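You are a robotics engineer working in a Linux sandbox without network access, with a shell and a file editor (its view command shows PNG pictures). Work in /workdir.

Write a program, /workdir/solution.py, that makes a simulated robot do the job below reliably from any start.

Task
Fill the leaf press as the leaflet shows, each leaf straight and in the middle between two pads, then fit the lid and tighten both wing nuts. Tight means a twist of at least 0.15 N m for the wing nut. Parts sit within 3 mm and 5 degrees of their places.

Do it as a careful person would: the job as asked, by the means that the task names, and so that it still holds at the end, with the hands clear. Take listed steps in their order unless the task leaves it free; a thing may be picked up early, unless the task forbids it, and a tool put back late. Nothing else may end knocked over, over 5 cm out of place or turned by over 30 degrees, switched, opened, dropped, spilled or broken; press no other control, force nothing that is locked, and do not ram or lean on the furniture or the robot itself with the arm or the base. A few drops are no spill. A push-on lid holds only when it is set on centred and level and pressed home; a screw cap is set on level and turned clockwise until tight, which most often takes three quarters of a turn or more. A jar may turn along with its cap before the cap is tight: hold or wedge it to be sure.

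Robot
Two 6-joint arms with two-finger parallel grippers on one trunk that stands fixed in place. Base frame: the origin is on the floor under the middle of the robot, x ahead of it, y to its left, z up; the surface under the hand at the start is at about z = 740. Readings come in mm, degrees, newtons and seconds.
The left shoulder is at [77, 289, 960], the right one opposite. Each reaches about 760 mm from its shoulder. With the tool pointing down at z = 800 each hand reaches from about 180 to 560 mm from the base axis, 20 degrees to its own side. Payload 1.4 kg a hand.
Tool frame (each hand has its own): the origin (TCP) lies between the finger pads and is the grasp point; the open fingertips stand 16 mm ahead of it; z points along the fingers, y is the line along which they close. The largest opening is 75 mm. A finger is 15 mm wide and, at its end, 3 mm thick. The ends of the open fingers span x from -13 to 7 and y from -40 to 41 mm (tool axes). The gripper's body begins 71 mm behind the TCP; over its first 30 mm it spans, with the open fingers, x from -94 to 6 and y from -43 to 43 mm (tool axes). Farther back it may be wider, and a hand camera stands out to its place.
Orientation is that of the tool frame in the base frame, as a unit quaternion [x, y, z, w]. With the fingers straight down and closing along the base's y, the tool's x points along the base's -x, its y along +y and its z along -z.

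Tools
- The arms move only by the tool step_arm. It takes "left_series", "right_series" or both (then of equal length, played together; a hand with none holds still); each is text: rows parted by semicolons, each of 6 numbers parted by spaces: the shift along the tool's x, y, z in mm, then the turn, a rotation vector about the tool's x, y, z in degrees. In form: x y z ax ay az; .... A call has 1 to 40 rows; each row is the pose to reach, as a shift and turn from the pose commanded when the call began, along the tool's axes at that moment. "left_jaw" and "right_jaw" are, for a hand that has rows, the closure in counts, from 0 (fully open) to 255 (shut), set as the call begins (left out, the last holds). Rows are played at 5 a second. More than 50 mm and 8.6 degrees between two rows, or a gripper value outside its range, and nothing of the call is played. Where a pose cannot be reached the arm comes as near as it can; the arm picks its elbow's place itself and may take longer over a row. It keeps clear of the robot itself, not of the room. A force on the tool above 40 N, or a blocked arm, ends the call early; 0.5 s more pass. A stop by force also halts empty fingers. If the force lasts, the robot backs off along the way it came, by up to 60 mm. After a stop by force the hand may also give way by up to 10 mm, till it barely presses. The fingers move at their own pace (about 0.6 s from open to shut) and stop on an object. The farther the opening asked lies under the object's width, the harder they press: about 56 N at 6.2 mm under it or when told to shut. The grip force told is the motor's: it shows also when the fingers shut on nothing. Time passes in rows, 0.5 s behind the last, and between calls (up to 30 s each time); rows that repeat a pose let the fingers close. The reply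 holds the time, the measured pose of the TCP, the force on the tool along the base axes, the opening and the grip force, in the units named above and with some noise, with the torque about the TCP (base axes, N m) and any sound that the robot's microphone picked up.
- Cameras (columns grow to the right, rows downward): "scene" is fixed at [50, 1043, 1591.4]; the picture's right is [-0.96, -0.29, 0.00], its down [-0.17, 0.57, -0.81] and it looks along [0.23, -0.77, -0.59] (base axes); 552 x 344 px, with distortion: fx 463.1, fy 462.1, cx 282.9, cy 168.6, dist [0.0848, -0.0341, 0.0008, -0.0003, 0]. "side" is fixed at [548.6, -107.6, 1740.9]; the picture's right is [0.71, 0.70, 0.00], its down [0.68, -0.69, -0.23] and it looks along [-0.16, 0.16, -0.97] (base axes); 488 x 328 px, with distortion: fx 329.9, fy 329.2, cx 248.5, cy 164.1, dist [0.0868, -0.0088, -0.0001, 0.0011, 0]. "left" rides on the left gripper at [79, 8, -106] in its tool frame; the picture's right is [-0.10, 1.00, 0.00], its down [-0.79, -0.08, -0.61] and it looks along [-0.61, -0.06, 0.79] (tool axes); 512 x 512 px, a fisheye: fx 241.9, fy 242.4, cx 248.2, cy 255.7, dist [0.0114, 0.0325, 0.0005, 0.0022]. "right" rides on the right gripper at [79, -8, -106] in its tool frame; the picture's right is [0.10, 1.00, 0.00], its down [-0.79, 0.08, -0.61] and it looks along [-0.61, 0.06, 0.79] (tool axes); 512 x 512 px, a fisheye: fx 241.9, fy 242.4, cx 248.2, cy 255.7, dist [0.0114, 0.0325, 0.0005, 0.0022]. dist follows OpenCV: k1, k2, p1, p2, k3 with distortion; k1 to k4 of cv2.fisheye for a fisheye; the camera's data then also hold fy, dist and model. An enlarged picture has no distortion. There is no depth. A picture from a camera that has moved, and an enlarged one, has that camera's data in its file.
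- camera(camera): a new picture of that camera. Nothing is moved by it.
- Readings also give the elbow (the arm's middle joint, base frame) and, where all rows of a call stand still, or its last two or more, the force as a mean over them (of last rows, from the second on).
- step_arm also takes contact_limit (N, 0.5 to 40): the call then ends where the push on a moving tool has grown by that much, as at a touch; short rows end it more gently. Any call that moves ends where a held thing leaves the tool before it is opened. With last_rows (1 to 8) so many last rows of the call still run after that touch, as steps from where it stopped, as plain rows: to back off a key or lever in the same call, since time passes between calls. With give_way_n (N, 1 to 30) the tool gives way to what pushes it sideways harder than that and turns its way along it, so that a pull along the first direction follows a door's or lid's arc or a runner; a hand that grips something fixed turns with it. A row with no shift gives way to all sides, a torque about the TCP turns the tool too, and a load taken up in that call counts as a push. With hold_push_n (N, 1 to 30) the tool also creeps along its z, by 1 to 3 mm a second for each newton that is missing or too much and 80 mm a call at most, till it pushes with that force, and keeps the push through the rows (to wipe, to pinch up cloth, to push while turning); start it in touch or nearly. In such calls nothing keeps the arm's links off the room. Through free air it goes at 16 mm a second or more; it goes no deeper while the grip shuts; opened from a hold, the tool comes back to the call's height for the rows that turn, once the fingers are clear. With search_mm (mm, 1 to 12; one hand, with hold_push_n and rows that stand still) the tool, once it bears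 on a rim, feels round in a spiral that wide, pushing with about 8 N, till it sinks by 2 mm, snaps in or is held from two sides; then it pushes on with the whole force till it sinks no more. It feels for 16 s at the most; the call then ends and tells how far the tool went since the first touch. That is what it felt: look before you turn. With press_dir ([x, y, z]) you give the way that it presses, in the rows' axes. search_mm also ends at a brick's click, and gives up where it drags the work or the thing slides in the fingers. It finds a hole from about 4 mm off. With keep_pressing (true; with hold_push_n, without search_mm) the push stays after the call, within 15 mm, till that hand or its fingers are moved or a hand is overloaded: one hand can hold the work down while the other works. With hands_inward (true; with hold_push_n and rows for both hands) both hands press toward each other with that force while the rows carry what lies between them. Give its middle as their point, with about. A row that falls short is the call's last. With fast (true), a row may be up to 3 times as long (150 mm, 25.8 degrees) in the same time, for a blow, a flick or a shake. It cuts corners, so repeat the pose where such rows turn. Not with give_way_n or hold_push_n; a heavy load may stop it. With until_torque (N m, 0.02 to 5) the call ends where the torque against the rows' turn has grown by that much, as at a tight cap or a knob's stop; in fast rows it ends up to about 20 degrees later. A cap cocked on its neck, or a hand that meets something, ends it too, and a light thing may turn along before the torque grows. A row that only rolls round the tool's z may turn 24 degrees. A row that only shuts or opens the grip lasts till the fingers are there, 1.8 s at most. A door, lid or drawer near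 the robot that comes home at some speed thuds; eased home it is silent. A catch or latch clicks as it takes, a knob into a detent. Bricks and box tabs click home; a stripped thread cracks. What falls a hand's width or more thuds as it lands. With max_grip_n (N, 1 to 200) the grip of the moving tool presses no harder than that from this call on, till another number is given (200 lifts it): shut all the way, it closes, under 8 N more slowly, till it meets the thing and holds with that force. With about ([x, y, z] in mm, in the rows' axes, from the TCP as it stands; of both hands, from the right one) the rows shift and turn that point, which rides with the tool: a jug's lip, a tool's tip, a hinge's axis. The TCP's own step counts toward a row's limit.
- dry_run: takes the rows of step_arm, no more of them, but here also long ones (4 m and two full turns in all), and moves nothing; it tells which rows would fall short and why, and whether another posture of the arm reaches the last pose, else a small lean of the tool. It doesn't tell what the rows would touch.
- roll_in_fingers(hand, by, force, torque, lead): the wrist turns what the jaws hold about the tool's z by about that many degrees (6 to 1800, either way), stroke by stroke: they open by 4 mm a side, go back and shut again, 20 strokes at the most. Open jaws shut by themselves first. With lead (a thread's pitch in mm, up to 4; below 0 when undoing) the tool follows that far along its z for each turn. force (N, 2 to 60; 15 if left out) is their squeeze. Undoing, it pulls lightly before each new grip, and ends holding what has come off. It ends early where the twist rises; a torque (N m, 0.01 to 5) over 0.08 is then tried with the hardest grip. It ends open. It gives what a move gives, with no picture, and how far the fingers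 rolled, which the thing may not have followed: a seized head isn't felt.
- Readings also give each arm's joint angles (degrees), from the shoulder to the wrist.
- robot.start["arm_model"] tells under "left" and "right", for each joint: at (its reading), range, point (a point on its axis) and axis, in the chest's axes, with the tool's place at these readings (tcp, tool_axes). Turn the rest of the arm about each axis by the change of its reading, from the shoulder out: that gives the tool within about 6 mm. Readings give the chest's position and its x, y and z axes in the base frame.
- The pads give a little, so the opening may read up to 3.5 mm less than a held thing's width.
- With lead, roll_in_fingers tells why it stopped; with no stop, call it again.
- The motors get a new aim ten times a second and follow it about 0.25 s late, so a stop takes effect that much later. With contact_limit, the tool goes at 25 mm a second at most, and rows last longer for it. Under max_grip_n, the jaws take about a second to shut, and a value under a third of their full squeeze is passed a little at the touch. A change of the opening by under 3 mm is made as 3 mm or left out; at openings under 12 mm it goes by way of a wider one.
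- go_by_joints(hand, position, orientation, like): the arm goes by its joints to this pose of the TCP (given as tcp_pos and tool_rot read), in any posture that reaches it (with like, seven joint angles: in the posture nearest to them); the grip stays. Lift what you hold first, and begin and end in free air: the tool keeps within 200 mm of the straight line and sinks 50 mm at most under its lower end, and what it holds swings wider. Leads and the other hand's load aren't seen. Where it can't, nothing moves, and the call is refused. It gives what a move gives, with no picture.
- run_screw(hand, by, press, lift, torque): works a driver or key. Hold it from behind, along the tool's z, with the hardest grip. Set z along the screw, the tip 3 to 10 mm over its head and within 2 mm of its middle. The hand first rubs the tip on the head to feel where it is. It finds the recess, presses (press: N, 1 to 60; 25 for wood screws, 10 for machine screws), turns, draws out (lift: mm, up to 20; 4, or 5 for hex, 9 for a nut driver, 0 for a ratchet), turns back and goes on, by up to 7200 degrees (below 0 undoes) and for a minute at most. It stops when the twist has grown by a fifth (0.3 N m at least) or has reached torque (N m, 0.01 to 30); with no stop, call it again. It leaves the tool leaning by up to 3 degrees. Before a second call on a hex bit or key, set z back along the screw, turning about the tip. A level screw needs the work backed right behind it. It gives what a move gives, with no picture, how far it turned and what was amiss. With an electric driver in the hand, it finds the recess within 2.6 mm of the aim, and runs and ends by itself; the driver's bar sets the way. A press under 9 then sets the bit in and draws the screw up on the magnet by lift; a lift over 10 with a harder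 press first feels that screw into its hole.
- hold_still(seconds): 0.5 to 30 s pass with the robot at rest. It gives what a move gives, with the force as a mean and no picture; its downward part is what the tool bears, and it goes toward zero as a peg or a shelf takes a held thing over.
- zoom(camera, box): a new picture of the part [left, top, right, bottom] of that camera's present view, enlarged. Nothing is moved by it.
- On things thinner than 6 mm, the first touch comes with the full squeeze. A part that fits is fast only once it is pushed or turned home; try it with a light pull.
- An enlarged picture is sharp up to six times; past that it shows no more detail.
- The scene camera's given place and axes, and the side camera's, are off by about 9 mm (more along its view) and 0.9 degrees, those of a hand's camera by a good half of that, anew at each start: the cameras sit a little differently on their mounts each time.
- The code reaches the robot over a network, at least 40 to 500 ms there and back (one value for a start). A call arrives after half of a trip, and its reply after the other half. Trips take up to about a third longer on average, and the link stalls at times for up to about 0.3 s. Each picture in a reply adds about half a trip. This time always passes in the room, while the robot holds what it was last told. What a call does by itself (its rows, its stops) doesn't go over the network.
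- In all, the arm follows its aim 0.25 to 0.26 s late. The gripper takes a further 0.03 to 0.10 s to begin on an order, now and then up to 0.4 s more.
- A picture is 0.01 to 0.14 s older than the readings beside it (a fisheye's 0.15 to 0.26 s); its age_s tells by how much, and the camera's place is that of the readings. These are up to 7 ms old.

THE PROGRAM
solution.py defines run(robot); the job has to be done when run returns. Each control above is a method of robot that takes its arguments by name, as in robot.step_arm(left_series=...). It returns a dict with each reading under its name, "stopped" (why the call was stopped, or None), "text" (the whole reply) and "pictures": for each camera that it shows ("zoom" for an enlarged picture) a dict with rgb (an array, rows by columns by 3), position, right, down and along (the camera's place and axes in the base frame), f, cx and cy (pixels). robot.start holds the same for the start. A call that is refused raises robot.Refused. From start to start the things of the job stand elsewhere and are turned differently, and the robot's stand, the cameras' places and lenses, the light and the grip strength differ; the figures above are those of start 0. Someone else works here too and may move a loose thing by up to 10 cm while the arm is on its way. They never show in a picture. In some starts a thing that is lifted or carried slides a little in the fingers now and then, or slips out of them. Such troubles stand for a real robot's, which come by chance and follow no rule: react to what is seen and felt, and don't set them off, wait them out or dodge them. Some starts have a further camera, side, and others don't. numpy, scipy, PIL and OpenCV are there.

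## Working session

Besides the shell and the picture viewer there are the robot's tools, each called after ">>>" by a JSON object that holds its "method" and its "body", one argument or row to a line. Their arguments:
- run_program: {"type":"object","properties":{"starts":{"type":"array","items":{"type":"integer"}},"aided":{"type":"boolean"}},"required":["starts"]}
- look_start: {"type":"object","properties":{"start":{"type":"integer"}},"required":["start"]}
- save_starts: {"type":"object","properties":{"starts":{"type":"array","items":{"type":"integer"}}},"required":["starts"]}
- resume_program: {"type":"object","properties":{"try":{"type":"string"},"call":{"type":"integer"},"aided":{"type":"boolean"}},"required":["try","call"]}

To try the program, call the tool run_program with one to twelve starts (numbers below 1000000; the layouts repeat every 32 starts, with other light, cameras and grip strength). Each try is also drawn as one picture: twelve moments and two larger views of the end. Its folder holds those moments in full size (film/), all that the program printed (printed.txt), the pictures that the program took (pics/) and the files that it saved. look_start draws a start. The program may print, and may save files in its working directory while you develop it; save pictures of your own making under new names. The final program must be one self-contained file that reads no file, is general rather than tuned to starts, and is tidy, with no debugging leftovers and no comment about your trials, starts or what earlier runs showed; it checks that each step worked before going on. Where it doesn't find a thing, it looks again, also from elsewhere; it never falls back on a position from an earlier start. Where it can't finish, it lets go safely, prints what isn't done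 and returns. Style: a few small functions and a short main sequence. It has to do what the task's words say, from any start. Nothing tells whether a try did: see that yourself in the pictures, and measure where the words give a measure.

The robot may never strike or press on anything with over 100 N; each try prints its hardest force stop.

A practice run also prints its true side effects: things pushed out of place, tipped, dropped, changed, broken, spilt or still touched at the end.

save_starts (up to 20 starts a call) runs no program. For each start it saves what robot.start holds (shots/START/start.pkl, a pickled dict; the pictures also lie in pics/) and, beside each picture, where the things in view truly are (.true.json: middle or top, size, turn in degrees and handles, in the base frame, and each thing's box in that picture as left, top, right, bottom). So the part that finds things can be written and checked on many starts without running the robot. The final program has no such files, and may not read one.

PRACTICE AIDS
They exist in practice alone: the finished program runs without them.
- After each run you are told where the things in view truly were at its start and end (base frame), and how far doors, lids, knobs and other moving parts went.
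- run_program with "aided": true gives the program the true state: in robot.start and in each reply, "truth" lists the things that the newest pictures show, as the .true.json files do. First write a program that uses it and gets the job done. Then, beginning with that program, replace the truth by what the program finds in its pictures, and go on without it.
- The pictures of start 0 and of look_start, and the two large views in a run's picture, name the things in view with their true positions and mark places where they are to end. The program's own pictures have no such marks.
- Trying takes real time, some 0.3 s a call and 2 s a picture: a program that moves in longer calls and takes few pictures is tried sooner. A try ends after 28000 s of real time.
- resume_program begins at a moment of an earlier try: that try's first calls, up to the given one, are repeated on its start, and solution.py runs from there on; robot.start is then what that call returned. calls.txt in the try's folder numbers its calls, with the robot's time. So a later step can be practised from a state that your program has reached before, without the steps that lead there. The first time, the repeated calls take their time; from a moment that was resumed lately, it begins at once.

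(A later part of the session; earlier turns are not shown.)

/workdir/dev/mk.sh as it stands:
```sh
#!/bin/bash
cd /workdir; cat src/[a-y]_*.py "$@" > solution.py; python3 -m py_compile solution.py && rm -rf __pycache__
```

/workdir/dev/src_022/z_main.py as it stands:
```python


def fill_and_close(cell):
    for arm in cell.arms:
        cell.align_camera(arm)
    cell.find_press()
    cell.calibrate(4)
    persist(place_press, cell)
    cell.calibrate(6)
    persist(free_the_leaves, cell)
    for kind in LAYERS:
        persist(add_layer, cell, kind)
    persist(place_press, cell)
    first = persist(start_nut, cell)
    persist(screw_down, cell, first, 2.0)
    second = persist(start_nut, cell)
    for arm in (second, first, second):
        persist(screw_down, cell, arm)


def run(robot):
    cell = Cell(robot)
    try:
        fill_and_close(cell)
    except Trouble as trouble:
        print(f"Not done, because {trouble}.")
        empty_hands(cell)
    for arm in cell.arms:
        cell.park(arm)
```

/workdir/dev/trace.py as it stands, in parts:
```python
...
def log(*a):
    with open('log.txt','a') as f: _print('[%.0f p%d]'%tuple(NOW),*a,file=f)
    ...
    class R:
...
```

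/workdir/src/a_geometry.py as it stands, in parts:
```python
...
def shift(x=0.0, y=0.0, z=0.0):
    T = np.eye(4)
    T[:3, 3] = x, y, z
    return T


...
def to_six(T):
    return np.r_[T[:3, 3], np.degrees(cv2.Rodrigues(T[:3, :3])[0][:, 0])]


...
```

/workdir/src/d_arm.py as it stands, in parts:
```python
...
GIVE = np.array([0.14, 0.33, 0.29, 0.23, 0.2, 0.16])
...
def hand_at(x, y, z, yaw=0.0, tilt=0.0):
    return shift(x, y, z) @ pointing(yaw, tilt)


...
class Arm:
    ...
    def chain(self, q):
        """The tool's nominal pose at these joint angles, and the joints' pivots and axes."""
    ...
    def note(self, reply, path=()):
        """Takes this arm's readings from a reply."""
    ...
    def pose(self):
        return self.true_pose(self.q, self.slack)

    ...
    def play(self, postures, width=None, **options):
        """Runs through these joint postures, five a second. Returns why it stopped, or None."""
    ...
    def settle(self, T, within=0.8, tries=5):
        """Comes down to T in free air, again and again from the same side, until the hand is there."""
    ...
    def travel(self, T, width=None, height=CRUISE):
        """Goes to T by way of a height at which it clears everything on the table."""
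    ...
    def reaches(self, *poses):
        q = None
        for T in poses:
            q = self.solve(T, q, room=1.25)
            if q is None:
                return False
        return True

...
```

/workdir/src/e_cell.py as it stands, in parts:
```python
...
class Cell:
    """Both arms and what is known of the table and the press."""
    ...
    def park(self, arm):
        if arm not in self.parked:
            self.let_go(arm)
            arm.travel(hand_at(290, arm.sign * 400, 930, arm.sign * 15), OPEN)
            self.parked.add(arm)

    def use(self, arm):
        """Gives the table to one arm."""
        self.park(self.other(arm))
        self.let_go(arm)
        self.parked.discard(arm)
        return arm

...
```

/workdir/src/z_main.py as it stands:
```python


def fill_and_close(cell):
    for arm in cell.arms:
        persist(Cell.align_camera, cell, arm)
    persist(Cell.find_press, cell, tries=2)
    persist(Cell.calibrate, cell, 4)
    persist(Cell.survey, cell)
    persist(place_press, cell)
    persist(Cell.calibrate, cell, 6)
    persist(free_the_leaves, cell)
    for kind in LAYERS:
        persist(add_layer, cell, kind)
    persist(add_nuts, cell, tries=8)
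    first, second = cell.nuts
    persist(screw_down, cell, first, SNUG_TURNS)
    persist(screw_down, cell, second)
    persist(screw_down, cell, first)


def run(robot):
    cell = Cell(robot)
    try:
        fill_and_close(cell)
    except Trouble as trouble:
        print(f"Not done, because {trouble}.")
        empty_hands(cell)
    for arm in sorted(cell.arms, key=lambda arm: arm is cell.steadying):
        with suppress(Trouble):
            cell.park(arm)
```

>>> {"method": "run_program", "body": {
  "starts": [0,20,1,6]
}}

```text
start 0: the program ran to its end; ended at 717 s after 397 calls; force stops 0; side effects: none; picture: runs/028_start0/film.png
truly, at the start (base frame, mm): press base middle [344.0, 53.0, 769.0], turned -7.0 degrees; blotting pad middle [379.0, 247.0, 754.0], turned -76.0 degrees; red oak leaf middle [353.0, -104.0, 753.0], turned -108.0 degrees; blotting pad middle [461.0, 268.0, 754.0], turned -76.0 degrees; yellow beech leaf middle [433.0, -130.0, 753.0], turned -108.0 degrees; blotting pad middle [544.0, 289.0, 754.0], turned -76.0 degrees; green salal leaf middle [272.0, -77.0, 753.0], turned -108.0 degrees; blotting pad middle [626.0, 310.0, 754.0], turned -76.0 degrees; press lid middle [514.0, -156.0, 758.0], turned -108.0 degrees; wing nut middle [418.0, 127.0, 750.0], turned -93.0 degrees; wing nut middle [477.0, 35.0, 746.0], turned -25.0 degrees; leaf rest middle [393.0, -117.0, 746.0], turned -108.0 degrees; pad rest middle [502.0, 279.0, 746.0], turned -76.0 degrees; leaf press leaflet middle [741.0, -59.0, 873.0], turned -99.0 degrees
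truly, at the end (base frame, mm): press base middle [344.0, 53.0, 769.0], turned -7.0 degrees; blotting pad middle [379.0, 247.0, 754.0], turned -76.0 degrees; red oak leaf middle [352.0, -105.0, 753.0], turned -108.0 degrees; blotting pad middle [461.0, 268.0, 754.0], turned -76.0 degrees; yellow beech leaf middle [431.0, -131.0, 753.0], turned -108.0 degrees; blotting pad middle [544.0, 289.0, 754.0], turned -76.0 degrees; green salal leaf middle [270.0, -79.0, 753.0], turned -108.0 degrees; blotting pad middle [626.0, 310.0, 754.0], turned -76.0 degrees; press lid middle [514.0, -156.0, 758.0], turned -108.0 degrees; wing nut middle [418.0, 127.0, 750.0], turned -93.0 degrees; wing nut middle [477.0, 35.0, 746.0], turned -25.0 degrees; leaf rest middle [393.0, -117.0, 746.0], turned -108.0 degrees; oak tray middle [375.0, 590.0, 751.0], turned -90.0 degrees; pad rest middle [502.0, 279.0, 746.0], turned -76.0 degrees; twin vase middle [557.0, 600.0, 789.0], turned -90.0 degrees

start 20: the program ran to its end; ended at 678 s after 383 calls; force stops 0; side effects: none; picture: runs/028_start20/film.png
truly, at the start (base frame, mm): press base middle [344.0, 140.0, 769.0], turned -168.0 degrees; blotting pad middle [273.0, 357.0, 754.0], turned -83.0 degrees; red oak leaf middle [371.0, -61.0, 753.0], turned -93.0 degrees; blotting pad middle [358.0, 367.0, 754.0], turned -83.0 degrees; yellow beech leaf middle [456.0, -66.0, 753.0], turned -93.0 degrees; blotting pad middle [442.0, 376.0, 754.0], turned -83.0 degrees; green salal leaf middle [286.0, -56.0, 753.0], turned -93.0 degrees; blotting pad middle [527.0, 386.0, 754.0], turned -83.0 degrees; press lid middle [541.0, -72.0, 758.0], turned -93.0 degrees; wing nut middle [553.0, 245.0, 746.0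], turned -114.0 degrees; wing nut middle [545.0, 156.0, 746.0], turned -4.0 degrees; leaf rest middle [413.0, -64.0, 746.0], turned -93.0 degrees; pad rest middle [400.0, 371.0, 746.0], turned -83.0 degrees
truly, at the end (base frame, mm): press base middle [344.0, 140.0, 769.0], turned -168.0 degrees; blotting pad middle [273.0, 357.0, 754.0], turned -83.0 degrees; red oak leaf middle [371.0, -62.0, 753.0], turned -93.0 degrees; blotting pad middle [358.0, 367.0, 754.0], turned -83.0 degrees; yellow beech leaf middle [456.0, -67.0, 753.0], turned -94.0 degrees; blotting pad middle [442.0, 376.0, 754.0], turned -83.0 degrees; green salal leaf middle [286.0, -57.0, 753.0], turned -93.0 degrees; blotting pad middle [527.0, 386.0, 754.0], turned -83.0 degrees; press lid middle [541.0, -72.0, 758.0], turned -93.0 degrees; wing nut middle [553.0, 245.0, 746.0], turned -114.0 degrees; wing nut middle [545.0, 156.0, 746.0], turned -4.0 degrees; leaf rest middle [413.0, -64.0, 746.0], turned -93.0 degrees; pad rest middle [400.0, 371.0, 746.0], turned -83.0 degrees; oak tray middle [375.0, 690.0, 751.0], turned -90.0 degrees; twin vase middle [557.0, 700.0, 789.0], turned -90.0 degrees

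start 1: the program ran to its end; ended at 749 s after 398 calls; force stops 0; side effects: none; picture: runs/028_start1/film.png
truly, at the start (base frame, mm): press base middle [381.0, 120.0, 769.0], turned 149.0 degrees; blotting pad middle [283.0, 421.0, 754.0], turned -94.0 degrees; red oak leaf middle [357.0, -75.0, 753.0], turned -91.0 degrees; blotting pad middle [368.0, 415.0, 754.0], turned -94.0 degrees; yellow beech leaf middle [442.0, -77.0, 753.0], turned -91.0 degrees; blotting pad middle [453.0, 409.0, 754.0], turned -94.0 degrees; green salal leaf middle [272.0, -73.0, 753.0], turned -91.0 degrees; blotting pad middle [538.0, 403.0, 754.0], turned -94.0 degrees; press lid middle [526.0, -78.0, 758.0], turned -91.0 degrees; wing nut middle [452.0, 228.0, 746.0], turned 162.0 degrees; wing nut middle [567.0, 253.0, 750.0], turned -86.0 degrees; leaf rest middle [399.0, -76.0, 746.0], turned -91.0 degrees; pad rest middle [410.0, 412.0, 746.0], turned -94.0 degrees; oak tray middle [375.0, 690.0, 751.0], turned -90.0 degrees; twin vase middle [557.0, 700.0, 789.0], turned -90.0 degrees; blue t-shirt middle [498.0, -469.0, 742.0], its own corners (two of the hem, then the upper outer ends) [[246.0, -336.0, 742.0], [292.0, -666.0, 742.0], [647.0, -703.0, 743.0], [577.0, -203.0, 743.0]], the middle of its top edge [699.0, -441.0, 742.0], 100% lying open
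truly, at the end (base frame, mm): press base middle [381.0, 120.0, 769.0], turned 149.0 degrees; blotting pad middle [283.0, 421.0, 754.0], turned -94.0 degrees; red oak leaf middle [357.0, -75.0, 753.0], turned -91.0 degrees; blotting pad middle [368.0, 415.0, 754.0], turned -94.0 degrees; yellow beech leaf middle [442.0, -77.0, 753.0], turned -91.0 degrees; blotting pad middle [453.0, 409.0, 754.0], turned -94.0 degrees; green salal leaf middle [271.0, -72.0, 753.0], turned -91.0 degrees; blotting pad middle [538.0, 403.0, 754.0], turned -94.0 degrees; press lid middle [526.0, -78.0, 758.0], turned -91.0 degrees; wing nut middle [452.0, 228.0, 746.0], turned 162.0 degrees; wing nut middle [567.0, 253.0, 750.0], turned -86.0 degrees; leaf rest middle [399.0, -76.0, 746.0], turned -91.0 degrees; pad rest middle [410.0, 412.0, 746.0], turned -94.0 degrees; oak tray middle [375.0, 690.0, 751.0], turned -90.0 degrees; twin vase middle [557.0, 700.0, 789.0], turned -90.0 degrees

start 6: the program ran to its end; ended at 704 s after 396 calls; force stops 0; side effects: none; picture: runs/028_start6/film.png
truly, at the start (base frame, mm): press base middle [400.0, 161.0, 769.0], turned -55.0 degrees; blotting pad middle [330.0, 339.0, 754.0], turned -87.0 degrees; red oak leaf middle [419.0, -72.0, 753.0], turned -92.0 degrees; blotting pad middle [414.0, 344.0, 754.0], turned -87.0 degrees; yellow beech leaf middle [504.0, -75.0, 753.0], turned -92.0 degrees; blotting pad middle [499.0, 349.0, 754.0], turned -87.0 degrees; green salal leaf middle [334.0, -69.0, 753.0], turned -92.0 degrees; blotting pad middle [584.0, 354.0, 754.0], turned -87.0 degrees; press lid middle [599.0, -36.0, 757.0], turned 80.0 degrees; wing nut middle [536.0, 138.0, 746.0], turned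 84.0 degrees; wing nut middle [597.0, 88.0, 750.0], turned -82.0 degrees; pad rest middle [457.0, 347.0, 746.0], turned -87.0 degrees; leaf rest middle [461.0, -73.0, 746.0], turned -92.0 degrees
truly, at the end (base frame, mm): press base middle [400.0, 161.0, 769.0], turned -55.0 degrees; blotting pad middle [330.0, 339.0, 754.0], turned -87.0 degrees; red oak leaf middle [416.0, -74.0, 753.0], turned -92.0 degrees; blotting pad middle [414.0, 344.0, 754.0], turned -87.0 degrees; yellow beech leaf middle [501.0, -74.0, 753.0], turned -92.0 degrees; blotting pad middle [499.0, 349.0, 754.0], turned -87.0 degrees; green salal leaf middle [331.0, -69.0, 753.0], turned -92.0 degrees; blotting pad middle [584.0, 354.0, 754.0], turned -87.0 degrees; press lid middle [599.0, -35.0, 756.0], turned 80.0 degrees; wing nut middle [536.0, 138.0, 746.0], turned 84.0 degrees; wing nut middle [597.0, 88.0, 750.0], turned -82.0 degrees; leaf rest middle [461.0, -73.0, 746.0], turned -92.0 degrees; pad rest middle [457.0, 347.0, 746.0], turned -87.0 degrees; oak tray middle [425.0, 640.0, 751.0], turned -90.0 degrees; twin vase middle [607.0, 650.0, 789.0], turned -90.0 degrees
```

```bash
cd /workdir; grep -h EXP runs/028_*/log.txt | sed 's/^\[[^]]*\] EXP //' | sort -k3,4 | cut -c1-200
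```

```text
green leaf direct 0.5 w 38.8 51.1 kick [-0.   -0.06 -0.03 -0.15 -0.03 -0.02] s1.00 hand [ 0.16  1.06  0.66 -0.02 -0.01 -0.16] held y -0.06
green leaf direct 0.5 w 38.9 50.8 kick [ 0.25  0.05  0.11 -0.24 -0.34  0.05] s0.99 hand [ 0.42  0.13  0.6   0.16  0.   -0.  ] held y -0.15
green leaf direct 0.5 w 39.0 51.0 kick [-0.12  0.14  0.53 -0.11  0.04 -0.02] s1.00 hand [-0.1  -0.09  0.   -0.   -0.   -0.  ] held y -0.02
green leaf direct 0.5 w 39.1 51.1 kick [ 0.29 -0.19 -1.28 -0.49 -0.33  0.06] s0.98 hand [ 1.05  1.3   2.   -0.32  0.48 -0.01] held y -0.02
red leaf direct 0.5 w 38.1 50.0 kick [ 0.21  0.05  0.56 -0.43 -0.05  0.12] s0.98 hand [-0.58  0.45  0.26  0.33  0.11 -0.15] held y -0.09
red leaf direct 0.5 w 38.4 50.4 kick [ 0.13 -0.25  0.35 -1.4  -0.    0.12] s0.98 hand [-0.23  0.07  0.19 -0.08 -0.09 -0.13] held y -0.15
red leaf direct 0.5 w 38.5 50.4 kick [ 0.14 -0.07  0.23 -0.61 -0.47  0.09] s0.99 hand [-0.3   0.38  0.19  0.08  0.08 -0.17] held y -0.13
red leaf direct 0.5 w 38.5 50.4 kick [-0.01 -0.26 -0.28 -0.64 -0.71 -0.  ] s0.99 hand [-0.27  0.42  0.2  -0.16 -0.   -0.  ] held y -0.03
yellow leaf direct 0.5 w 38.6 50.6 kick [ 0.23 -0.18  0.52 -0.57 -0.09  0.05] s0.99 hand [-1.02 -0.03  0.18  0.17 -0.   -0.07] held y -0.10
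yellow leaf direct 0.5 w 38.8 50.8 kick [ 0.12 -0.05  0.58 -0.38  0.02 -0.09] s0.97 hand [-0.46  0.98  0.33 -0.27 -0.21  0.11] held y -0.10
yellow leaf direct 0.5 w 38.9 50.8 kick [-0.15 -0.11  0.   -0.29  0.14  0.09] s0.99 hand [-1.32 -0.18  0.15  0.24 -0.24 -0.17] held y -0.11
yellow leaf direct 0.5 w 39.0 51.0 kick [ 0.11  0.11 -1.37 -0.89 -0.39 -0.05] s0.98 hand [-0.6  -0.    0.75  0.   -0.17 -0.15] held y -0.12
green leaf direct 3 w 38.7 50.8 kick [ 0.22 -0.1  -0.62 -0.2  -0.43  0.05] s0.99 hand [ 0.01  0.49 -0.01  0.01  0.16 -0.  ] held y 0.01
green leaf direct 3 w 39.0 51.2 kick [ 0.3  -0.31 -0.07 -0.17 -0.4   0.05] s1.00 hand [ 0.65  0.7   1.24 -0.25  0.24 -0.  ] held y -0.13
green leaf direct 3 w 39.1 51.0 kick [-0.04 -0.13  0.1  -0.67 -0.28 -0.01] s1.00 hand [-0.1   0.74  0.88  0.08 -0.08 -0.  ] held y -0.13
green leaf direct 3 w 39.2 51.1 kick [-0.02 -0.52 -0.71 -0.42  0.36  0.31] s1.00 hand [ 0.74  1.    1.17 -0.3  -0.21 -0.51] held y -0.03
red leaf direct 3 w 38.2 50.2 kick [-0.08  0.14  0.57 -0.61 -0.1   0.05] s0.99 hand [ 0.12  1.63  1.54 -0.25 -0.4  -0.05] held y -0.10
red leaf direct 3 w 38.4 50.4 kick [-0.01  0.12  2.12 -0.9  -0.17  0.08] s0.97 hand [-0.5  -0.48  0.31  0.24 -0.08 -0.17] held y -0.15
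red leaf direct 3 w 38.5 50.4 kick [ 0.13 -0.21  1.41 -0.65 -0.56 -0.1 ] s0.99 hand [0.44 0.94 0.6  0.19 0.29 0.07] held y -0.13
red leaf direct 3 w 38.5 50.4 kick [ 0.23 -0.25  0.15 -0.88 -0.44  0.17] s0.96 hand [ 0.37  0.8   1.75 -0.25  0.07 -0.17] held y -0.14
yellow leaf direct 3 w 38.7 50.8 kick [ 0.07  0.08  2.62 -0.29  0.11 -0.09] s0.96 hand [-0.79  0.55  0.27  0.17 -0.    0.  ] held y -0.08
yellow leaf direct 3 w 38.8 50.8 kick [ 0.4  -0.34 -0.27 -0.29  0.16  0.11] s0.95 hand [ 0.15  1.32  1.39 -0.33 -0.12 -0.14] held y -0.02
yellow leaf direct 3 w 39.0 51.0 kick [-0.44  0.04 -1.42 -0.65 -0.14  0.12] s0.94 hand [-0.17  2.2   4.01 -0.06  0.07 -0.25] held y -0.11
yellow leaf direct 3 w 39.1 51.0 kick [-0.04  0.14 -1.16 -0.5  -0.14 -0.07] s0.98 hand [-0.2   0.03  0.25  0.31  0.33  0.  ] held y -0.20
green leaf direct 8 w 38.8 51.1 kick [ 0.5  -0.48  0.07 -0.    0.17  0.15] s0.99 hand [ 0.14  0.25  1.24 -0.18  0.02 -0.21] held y -0.05
green leaf direct 8 w 38.9 50.8 kick [ 0.06 -0.31 -1.74 -0.57 -0.32 -0.03] s1.00 hand [ 0.11  0.74  0.79 -0.    0.   -0.  ] held y -0.19
green leaf direct 8 w 39.0 51.0 kick [ 0.22  0.   -1.54 -0.08 -0.23  0.03] s0.99 hand [ 0.31  0.29  0.9  -0.08  0.08 -0.  ] held y -0.07
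green leaf direct 8 w 39.0 51.0 kick [ 0.26 -0.3  -0.62 -0.33 -0.52  0.06] s0.97 hand [ 0.64  0.81  1.63 -0.16  0.32 -0.01] held y -0.09
red leaf direct 8 w 38.4 50.4 kick [ 0.3  -0.23  1.97 -0.9  -0.55  0.04] s0.99 hand [ 0.74  1.19  1.08 -0.41  0.24 -0.03] held y -0.15
red leaf direct 8 w 38.5 50.4 kick [ 0.06 -0.    0.06 -0.65 -0.25  0.  ] s0.99 hand [ 0.06  0.54  1.23 -0.28  0.36 -0.07] held y -0.08
red leaf direct 8 w 38.5 50.4 kick [-0.04 -0.17 -0.24 -0.75 -0.86 -0.01] s0.96 hand [-0.1   0.19  0.01 -0.16  0.   -0.02] held y -0.08
red leaf direct 8 w 38.5 50.4 kick [-0.07 -0.   -0.16 -0.84 -0.35  0.07] s0.96 hand [-0.12  0.72  1.01 -0.16 -0.17 -0.21] held y -0.14
yellow leaf direct 8 w 38.7 50.8 kick [ 0.14 -0.08  1.85 -0.38  0.11 -0.07] s0.97 hand [-0.68  0.54  1.2  -0.23  0.24  0.24] held y -0.11
yellow leaf direct 8 w 38.8 50.8 kick [ 0.03 -0.08 -0.08 -0.56  0.04  0.  ] s0.97 hand [ 0.25  0.13  1.   -0.21  0.27 -0.  ] held y -0.08
yellow leaf direct 8 w 38.9 50.8 kick [-0.82  1.02 -1.27 -0.41 -0.05 -0.02] s0.98 hand [-0.89 -1.    0.4   0.32 -0.16 -0.01] held y -0.15
yellow leaf direct 8 w 39.0 51.0 kick [-0.24 -0.05  0.96 -0.3  -0.1   0.06] s0.96 hand [ 0.11  0.51  1.26 -0.08  0.07 -0.16] held y -0.03
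green leaf full 8 w 38.6 74.5 kick [ 0.64 -1.21 -0.1  -0.65 -0.5   0.1 ] s1.00 hand [ 0.87  1.58  0.88 -0.48  0.16 -0.06] held y -0.16
green leaf full 8 w 38.8 74.9 kick [ 0.2  -0.48 -0.13 -0.25  0.12 -0.1 ] s1.00 hand [ 0.28  0.58  0.7  -0.15  0.01  0.1 ] held y 0.04
green leaf full 8 w 38.9 74.9 kick [ 0.07 -0.36 -0.13 -0.58 -1.91  0.09] s1.00 hand [ 0.49  0.81  1.02 -0.24  0.08 -0.02] held y 0.09
green leaf full 8 w 39.0 74.9 kick [ 0.51 -0.15  1.02 -0.29 -0.22  0.07] s0.98 hand [ 0.71  0.5   0.33 -0.09  0.24 -0.17] held y -0.05
red leaf full 8 w 38.1 74.9 kick [ 0.35 -0.33  0.2  -0.63 -0.75  0.02] s0.96 hand [ 0.88  0.8   2.06 -0.12  0.34 -0.  ] held y -0.07
red leaf full 8 w 38.4 74.5 kick [ 0.37  0.11  1.43 -0.98 -0.58 -0.01] s0.96 hand [ 0.72  1.09  1.99  0.08  0.08 -0.24] held y -0.16
red leaf full 8 w 38.5 74.9 kick [ 0.08 -0.56  0.04 -0.89 -0.35  0.17] s0.95 hand [ 0.1   1.46  1.06 -0.33 -0.18 -0.27] held y -0.11
red leaf full 8 w 38.6 74.6 kick [ 0.07  0.14  0.25 -0.55 -0.58 -0.02] s0.95 hand [ 0.65  0.7   2.17 -0.32  0.32 -0.01] held y -0.06
yellow leaf full 8 w 38.8 74.9 kick [ 0.36  0.16  1.77 -0.49  0.08 -0.08] s0.95 hand [ 0.62  0.03  0.48 -0.04  0.4   0.1 ] held y -0.14
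yellow leaf full 8 w 38.9 74.9 kick [ 0.08 -0.31  0.56 -0.31 -0.28 -0.05] s0.95 hand [ 0.03  0.51  0.99 -0.08  0.08  0.07] held y -0.08
yellow leaf full 8 w 38.9 75.0 kick [ 0.28 -0.27 -0.85 -0.57 -0.36  0.02] s0.95 hand [ 0.22  0.33  1.85 -0.25  0.24  0.01] held y -0.16
yellow leaf full 8 w 39.0 74.9 kick [ 0.17 -0.   -0.05 -0.61 -0.09  0.06] s0.99 hand [-0.03  1.09  1.38 -0.15 -0.17 -0.17] held y -0.14
green leaf soft 8 w 38.9 51.0 kick [ 1.14 -1.59 -0.67 -0.49 -0.74  0.1 ] s0.99 hand [ 0.91  1.61  2.16 -0.25  0.4  -0.09] held y -0.08
green leaf soft 8 w 39.1 51.2 kick [ 0.63  0.08 -0.79 -0.03 -0.41 -0.36] s0.99 hand [ 0.28 -0.17  0.4   0.16  0.    0.38] held y -0.02
green leaf soft 8 w 39.2 51.1 kick [ 0.15 -0.24  0.1  -0.16  0.11  0.14] s0.99 hand [ 0.21  0.32  0.49 -0.1   0.09 -0.35] held y -0.03
green leaf soft 8 w 39.3 51.2 kick [-0.73 -0.81  1.02 -0.    0.11  0.29] s0.97 hand [-0.95  0.68  0.7  -0.08 -0.09 -0.35] held y -0.01
red leaf soft 8 w 38.2 50.4 kick [ 0.14 -0.19  1.08 -1.25 -0.65  0.  ] s0.99 hand [-0.29  0.76  0.68 -0.09  0.08 -0.16] held y -0.13
red leaf soft 8 w 38.4 50.4 kick [ 0.33 -0.24  0.7  -0.42 -0.27  0.07] s0.99 hand [-0.31 -0.06  1.09  0.16 -0.   -0.08] held y -0.08
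red leaf soft 8 w 38.5 50.4 kick [-0.27 -0.41  2.51 -0.14 -0.18  0.06] s0.96 hand [ 0.03  0.67  0.61 -0.07  0.09 -0.08] held y -0.05
red leaf soft 8 w 38.5 50.4 kick [-0.98 -0.35 -0.19 -0.84 -0.42  0.27] s0.97 hand [-1.37  0.42  0.21 -0.08 -0.09 -0.32] held y -0.10
yellow leaf soft 8 w 38.8 50.8 kick [ 0.26 -0.62  0.83 -0.2   0.07  0.02] s0.99 hand [ 0.28  0.54  1.3  -0.3   0.2  -0.04] held y -0.04
yellow leaf soft 8 w 38.9 50.8 kick [-0.06 -0.52 -0.87 -0.52 -0.15  0.11] s0.99 hand [ 0.68  2.64  2.38 -0.4  -0.09 -0.32] held y -0.12
yellow leaf soft 8 w 38.9 51.0 kick [-0.32 -0.49  0.46 -0.67  0.1  -0.03] s0.97 hand [-0.09  1.92  3.24 -0.49 -0.16 -0.01] held y -0.07
yellow leaf soft 8 w 39.0 51.0 kick [-0.57 -0.32  0.12 -0.69 -0.33  0.15] s0.95 hand [ 0.67  2.4   4.15 -0.15  0.15 -0.13] held y -0.09
green leaf softtwo 3 w 39.0 51.2 kick [ 0.45 -0.44 -1.08 -0.15 -0.39  0.18] s0.99 hand [ 0.81  0.9   0.94 -0.25  0.25 -0.13] held y -0.06
green leaf softtwo 3 w 39.2 51.1 kick [0.07 0.2  1.01 0.08 0.14 0.03] s1.00 hand [ 0.96  1.2   0.66 -0.08  0.08 -0.16] held y -0.06
green leaf softtwo 3 w 39.3 51.2 kick [ 0.51 -1.41 -0.95 -0.47 -0.63  0.01] s1.00 hand [ 0.74  1.74  1.5  -0.25  0.25  0.05] held y -0.11
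green leaf softtwo 3 w 39.3 51.4 kick [ 0.29 -0.25 -0.4  -0.27 -0.13  0.06] s1.00 hand [0.62 0.77 0.78 0.01 0.32 0.13] held y -0.04
red leaf softtwo 3 w 38.1 50.0 kick [ 0.6  -0.64  0.1  -0.52 -0.61 -0.04] s0.97 hand [1.28 0.85 2.97 0.05 0.47 0.23] held y -0.10
red leaf softtwo 3 w 38.4 50.4 kick [-0.75 -0.19  0.69 -0.87 -0.07  0.12] s0.99 hand [-1.08  1.16  1.15 -0.08 -0.09 -0.32] held y -0.15
red leaf softtwo 3 w 38.5 50.7 kick [-0.02 -0.34  0.2  -0.73 -0.1   0.02] s0.99 hand [-0.3   1.71  1.88 -0.07 -0.25 -0.15] held y -0.08
red leaf softtwo 3 w 38.6 50.6 kick [ 0.21  0.06  0.07 -0.73 -0.32 -0.09] s0.99 hand [-0.77  0.58  1.54 -0.17 -0.32  0.13] held y -0.03
yellow leaf softtwo 3 w 38.8 50.8 kick [ 0.03  0.11  2.42 -0.58  0.42 -0.01] s0.94 hand [-0.06 -0.07  0.1   0.    0.   -0.01] held y -0.07
yellow leaf softtwo 3 w 38.9 50.8 kick [-0.66 -0.7  -1.54 -0.21 -0.03  0.09] s0.98 hand [-0.88  0.85  2.62  0.08 -0.4  -0.06] held y -0.17
yellow leaf softtwo 3 w 38.9 51.0 kick [ 0.22 -0.72  0.89 -0.23  0.03  0.05] s0.98 hand [ 0.35  0.86  1.57 -0.08  0.25 -0.09] held y -0.10
yellow leaf softtwo 3 w 39.0 51.0 kick [-0.74 -0.44  0.79 -0.61 -0.22  0.19] s0.95 hand [-0.78  0.42  0.99  0.   -0.   -0.16] held y -0.01
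green leaf two 3 w 39.0 50.7 kick [-0.17  0.08  0.81 -0.17  0.05  0.16] s0.95 hand [ 0.52 -0.13  0.23 -0.01  0.33 -0.35] held y -0.04
green leaf two 3 w 39.0 51.0 kick [ 0.35  0.22 -1.28 -0.07 -0.51  0.02] s0.99 hand [ 0.46 -0.13  0.94  0.33  0.32 -0.09] held y -0.02
green leaf two 3 w 39.1 51.0 kick [ 0.14 -0.58 -0.14 -0.5  -0.33 -0.01] s0.99 hand [ 0.22  1.16  1.16 -0.4   0.08  0.09] held y -0.17
green leaf two 3 w 39.2 51.1 kick [-0.43 -0.07  0.55  0.23  0.29  0.12] s1.00 hand [-0.18  0.22  0.61  0.06 -0.09 -0.1 ] held y -0.03
red leaf two 3 w 38.1 50.4 kick [ 0.06 -0.07  1.96 -0.2   0.04 -0.08] s0.97 hand [-0.03  0.34 -0.05  0.15 -0.02  0.1 ] held y -0.03
red leaf two 3 w 38.2 50.8 kick [ 0.27 -2.34  1.08 -0.35 -0.42 -0.34] s0.99 hand [1.   1.51 1.96 0.02 0.48 0.06] held y 0.02
red leaf two 3 w 38.4 50.4 kick [ 0.22 -0.11  0.02 -1.25 -0.43 -0.02] s0.99 hand [ 0.21  1.1   1.57 -0.09  0.07 -0.24] held y -0.18
red leaf two 3 w 38.5 50.7 kick [ 0.25 -0.23 -0.71 -1.   -0.52  0.01] s0.99 hand [ 0.66  1.37  1.76 -0.33  0.32 -0.17] held y -0.11
yellow leaf two 3 w 38.6 50.6 kick [ 0.18  0.09 -0.09 -0.31  0.21  0.07] s0.96 hand [-1.14 -0.06  0.83 -0.07 -0.41 -0.36] held y -0.12
yellow leaf two 3 w 38.7 50.8 kick [-0.13 -0.26  0.6  -0.49  0.33 -0.03] s0.97 hand [-0.82  1.66  1.57 -0.39  0.24 -0.02] held y -0.07
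yellow leaf two 3 w 38.8 50.8 kick [-0.1  -0.03  0.25 -0.35  0.34  0.07] s0.98 hand [-0.07  0.72  0.55 -0.25 -0.05 -0.04] held y -0.09
yellow leaf two 3 w 39.0 50.7 kick [ 0.19 -0.04  0.76 -0.61  0.19  0.06] s0.97 hand [-0.36  1.06  2.   -0.07 -0.26 -0.31] held y -0.11
green leaf two 8 w 38.9 50.8 kick [-0.09 -0.15 -1.78 -0.58 -0.67  0.12] s0.99 hand [ 1.04  1.11  1.79 -0.08 -0.08 -0.05] held y -0.12
green leaf two 8 w 38.9 51.0 kick [ 0.93 -0.4  -1.44 -0.19 -0.74  0.09] s0.99 hand [ 1.11  0.71  1.49 -0.32  0.33 -0.08] held y -0.03
green leaf two 8 w 39.2 51.1 kick [ 0.08 -0.06  1.48  0.06 -0.02  0.05] s0.99 hand [ 0.2   0.37  0.47 -0.09 -0.07 -0.05] held y -0.00
green leaf two 8 w 39.3 51.2 kick [ 0.04 -0.09 -0.11 -0.05 -0.18  0.08] s0.97 hand [-0.51  0.61  1.44  0.08 -0.09 -0.41] held y -0.03
red leaf two 8 w 38.4 50.4 kick [ 0.24 -0.43  2.77 -1.18 -0.35  0.05] s0.99 hand [-0.13  0.8   0.54 -0.08 -0.24 -0.03] held y -0.24
red leaf two 8 w 38.4 50.4 kick [ 0.3  -0.33  0.09 -0.7  -0.3   0.13] s0.99 hand [ 0.63  0.86  1.18 -0.32  0.16 -0.12] held y -0.08
red leaf two 8 w 38.5 50.4 kick [-0.4  -0.12  2.81 -0.27 -0.03  0.04] s0.99 hand [-0.66  0.34  0.06  0.07 -0.09 -0.09] held y -0.05
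red leaf two 8 w 38.5 50.7 kick [ 0.67 -0.71  0.57 -1.01 -0.33  0.  ] s0.97 hand [ 0.29  1.29  2.1  -0.24  0.24 -0.09] held y -0.07
yellow leaf two 8 w 38.8 50.8 kick [-0.22 -0.47  1.69 -0.43  0.29  0.04] s0.97 hand [-0.57  1.24  1.13 -0.43 -0.19 -0.01] held y -0.05
yellow leaf two 8 w 38.9 50.8 kick [ 0.37 -0.37 -1.46 -0.56 -0.32 -0.05] s0.99 hand [-0.02  2.2   1.66 -0.33  0.16 -0.08] held y -0.09
yellow leaf two 8 w 38.9 51.0 kick [-0.04 -0.19  0.17 -0.49  0.26 -0.25] s0.97 hand [-0.51  1.41  2.02 -0.48 -0.16  0.35] held y -0.06
yellow leaf two 8 w 39.0 50.4 kick [-0.16  0.01  0.1  -0.54 -0.18  0.11] s0.96 hand [-1.01  0.93  2.9  -0.07 -0.09 -0.35] held y -0.07
```

```bash
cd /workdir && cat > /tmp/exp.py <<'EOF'

def run(robot):
    cell=Cell(robot); R=cell.left.robot
    rng=np.random.default_rng(0)
    cell.park(cell.left); arm=cell.use(cell.right)
    for i in range(30):
        T=hand_at(rng.uniform(280,450),rng.uniform(-120,100),800,rng.uniform(-60,90))
        if not arm.reaches(T,shift(z=20)@T): continue
        arm.travel(shift(z=15)@T,40,height=810)
        arm.settle(T,tries=1)
        H=arm.pose; out=[]
        def d(tag):
            out.append('%s %s'%(tag,(arm.pose[:3,3]-H[:3,3]).round(1)))
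        v=i%5
        if v==0:
            for k in range(3): time.sleep(1.5); arm.note(R.hold_still(seconds=0.5)); d('sleep')
        if v==1:
            for k in range(3): arm.play([arm.aim]*3); d('zero')
        if v==2:
            time.sleep(1.5); r=R.zoom(camera='right',box=[200,200,300,300]); log([k for k in r if 'tcp' in k])
            if 'right_tcp_pos' in r: arm.note(r); d('zoom')
            for k in range(2): arm.play([arm.aim]*3,52+12*k); d('jaw')
        if v in (3,4):
            origin=inv(arm.chain(arm.aim+GIVE*arm.way)[0]); share=1 if v==3 else .5
            row=to_six(origin@arm.chain(arm.aim+GIVE*arm.way*(1-share))[0]); arm.way=arm.way*(1-share)
            arm.note(R.step_arm(right_series=' '.join('%.2f'%x for x in row))); d('relax%.1f'%share)
            for k in range(2): arm.play([arm.aim]*3,52+12*k); d('jaw')
        log('EXP',v,'first',(H[:3,3]-T[:3,3]).round(1),*out)
EOF
dev/mk.sh dev/trace.py src/z_main.py /tmp/exp.py
```

```text
(no output)
```

>>> {"method": "run_program", "body": {
  "starts": [0,20],
  "aided": true
}}

```text
start 0: the program ran to its end; ended at 351 s after 174 calls; force stops 0; side effects: none; picture: runs/029_start0/film.png
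truly, at the start (base frame, mm): press base middle [344.0, 53.0, 769.0], turned -7.0 degrees; blotting pad middle [379.0, 247.0, 754.0], turned -76.0 degrees; red oak leaf middle [353.0, -104.0, 753.0], turned -108.0 degrees; blotting pad middle [461.0, 268.0, 754.0], turned -76.0 degrees; yellow beech leaf middle [433.0, -130.0, 753.0], turned -108.0 degrees; blotting pad middle [544.0, 289.0, 754.0], turned -76.0 degrees; green salal leaf middle [272.0, -77.0, 753.0], turned -108.0 degrees; blotting pad middle [626.0, 310.0, 754.0], turned -76.0 degrees; press lid middle [514.0, -156.0, 758.0], turned -108.0 degrees; wing nut middle [418.0, 127.0, 750.0], turned -93.0 degrees; wing nut middle [477.0, 35.0, 746.0], turned -25.0 degrees; leaf rest middle [393.0, -117.0, 746.0], turned -108.0 degrees; pad rest middle [502.0, 279.0, 746.0], turned -76.0 degrees; leaf press leaflet middle [741.0, -59.0, 873.0], turned -99.0 degrees
truly, at the end (base frame, mm): press base middle [317.0, 67.0, 769.0], turned -9.0 degrees; blotting pad middle [379.0, 247.0, 754.0], turned -76.0 degrees; red oak leaf middle [353.0, -104.0, 753.0], turned -108.0 degrees; blotting pad middle [461.0, 268.0, 754.0], turned -76.0 degrees; yellow beech leaf middle [433.0, -130.0, 753.0], turned -108.0 degrees; blotting pad middle [544.0, 289.0, 754.0], turned -76.0 degrees; green salal leaf middle [272.0, -77.0, 753.0], turned -108.0 degrees; blotting pad middle [626.0, 310.0, 754.0], turned -76.0 degrees; press lid middle [514.0, -156.0, 758.0], turned -108.0 degrees; wing nut middle [418.0, 127.0, 750.0], turned -93.0 degrees; wing nut middle [477.0, 35.0, 746.0], turned -25.0 degrees; leaf rest middle [393.0, -117.0, 746.0], turned -108.0 degrees; oak tray middle [375.0, 590.0, 751.0],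 turned -90.0 degrees; leaf press leaflet middle [741.0, -59.0, 873.0], turned -99.0 degrees; pad rest middle [502.0, 279.0, 746.0], turned -76.0 degrees; twin vase middle [557.0, 600.0, 789.0], turned -90.0 degrees

start 20: the program ran to its end; ended at 349 s after 174 calls; force stops 0; side effects: none; picture: runs/029_start20/film.png
truly, at the start (base frame, mm): press base middle [344.0, 140.0, 769.0], turned -168.0 degrees; blotting pad middle [273.0, 357.0, 754.0], turned -83.0 degrees; red oak leaf middle [371.0, -61.0, 753.0], turned -93.0 degrees; blotting pad middle [358.0, 367.0, 754.0], turned -83.0 degrees; yellow beech leaf middle [456.0, -66.0, 753.0], turned -93.0 degrees; blotting pad middle [442.0, 376.0, 754.0], turned -83.0 degrees; green salal leaf middle [286.0, -56.0, 753.0], turned -93.0 degrees; blotting pad middle [527.0, 386.0, 754.0], turned -83.0 degrees; press lid middle [541.0, -72.0, 758.0], turned -93.0 degrees; wing nut middle [553.0, 245.0, 746.0], turned -114.0 degrees; wing nut middle [545.0, 156.0, 746.0], turned -4.0 degrees; leaf rest middle [413.0, -64.0, 746.0], turned -93.0 degrees; pad rest middle [400.0, 371.0, 746.0], turned -83.0 degrees
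truly, at the end (base frame, mm): press base middle [344.0, 140.0, 769.0], turned -168.0 degrees; blotting pad middle [273.0, 357.0, 754.0], turned -83.0 degrees; red oak leaf middle [371.0, -61.0, 753.0], turned -93.0 degrees; blotting pad middle [358.0, 367.0, 754.0], turned -83.0 degrees; yellow beech leaf middle [456.0, -66.0, 753.0], turned -93.0 degrees; blotting pad middle [442.0, 376.0, 754.0], turned -83.0 degrees; green salal leaf middle [286.0, -56.0, 753.0], turned -93.0 degrees; blotting pad middle [527.0, 386.0, 754.0], turned -83.0 degrees; press lid middle [541.0, -72.0, 758.0], turned -93.0 degrees; wing nut middle [553.0, 245.0, 746.0], turned -114.0 degrees; wing nut middle [545.0, 156.0, 746.0], turned -4.0 degrees; leaf rest middle [413.0, -64.0, 746.0], turned -93.0 degrees; pad rest middle [400.0, 371.0, 746.0], turned -83.0 degrees; oak tray middle [375.0, 690.0, 751.0], turned -90.0 degrees; leaf press leaflet middle [745.0, 140.0, 873.0], turned -85.0 degrees; blue t-shirt middle [498.0, -469.0, 742.0], its own corners (two of the hem, then the upper outer ends) [[246.0, -336.0, 742.0], [292.0, -666.0, 742.0], [647.0, -703.0, 743.0], [577.0, -203.0, 743.0]], the middle of its top edge [699.0, -441.0, 742.0], 100% lying open
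```

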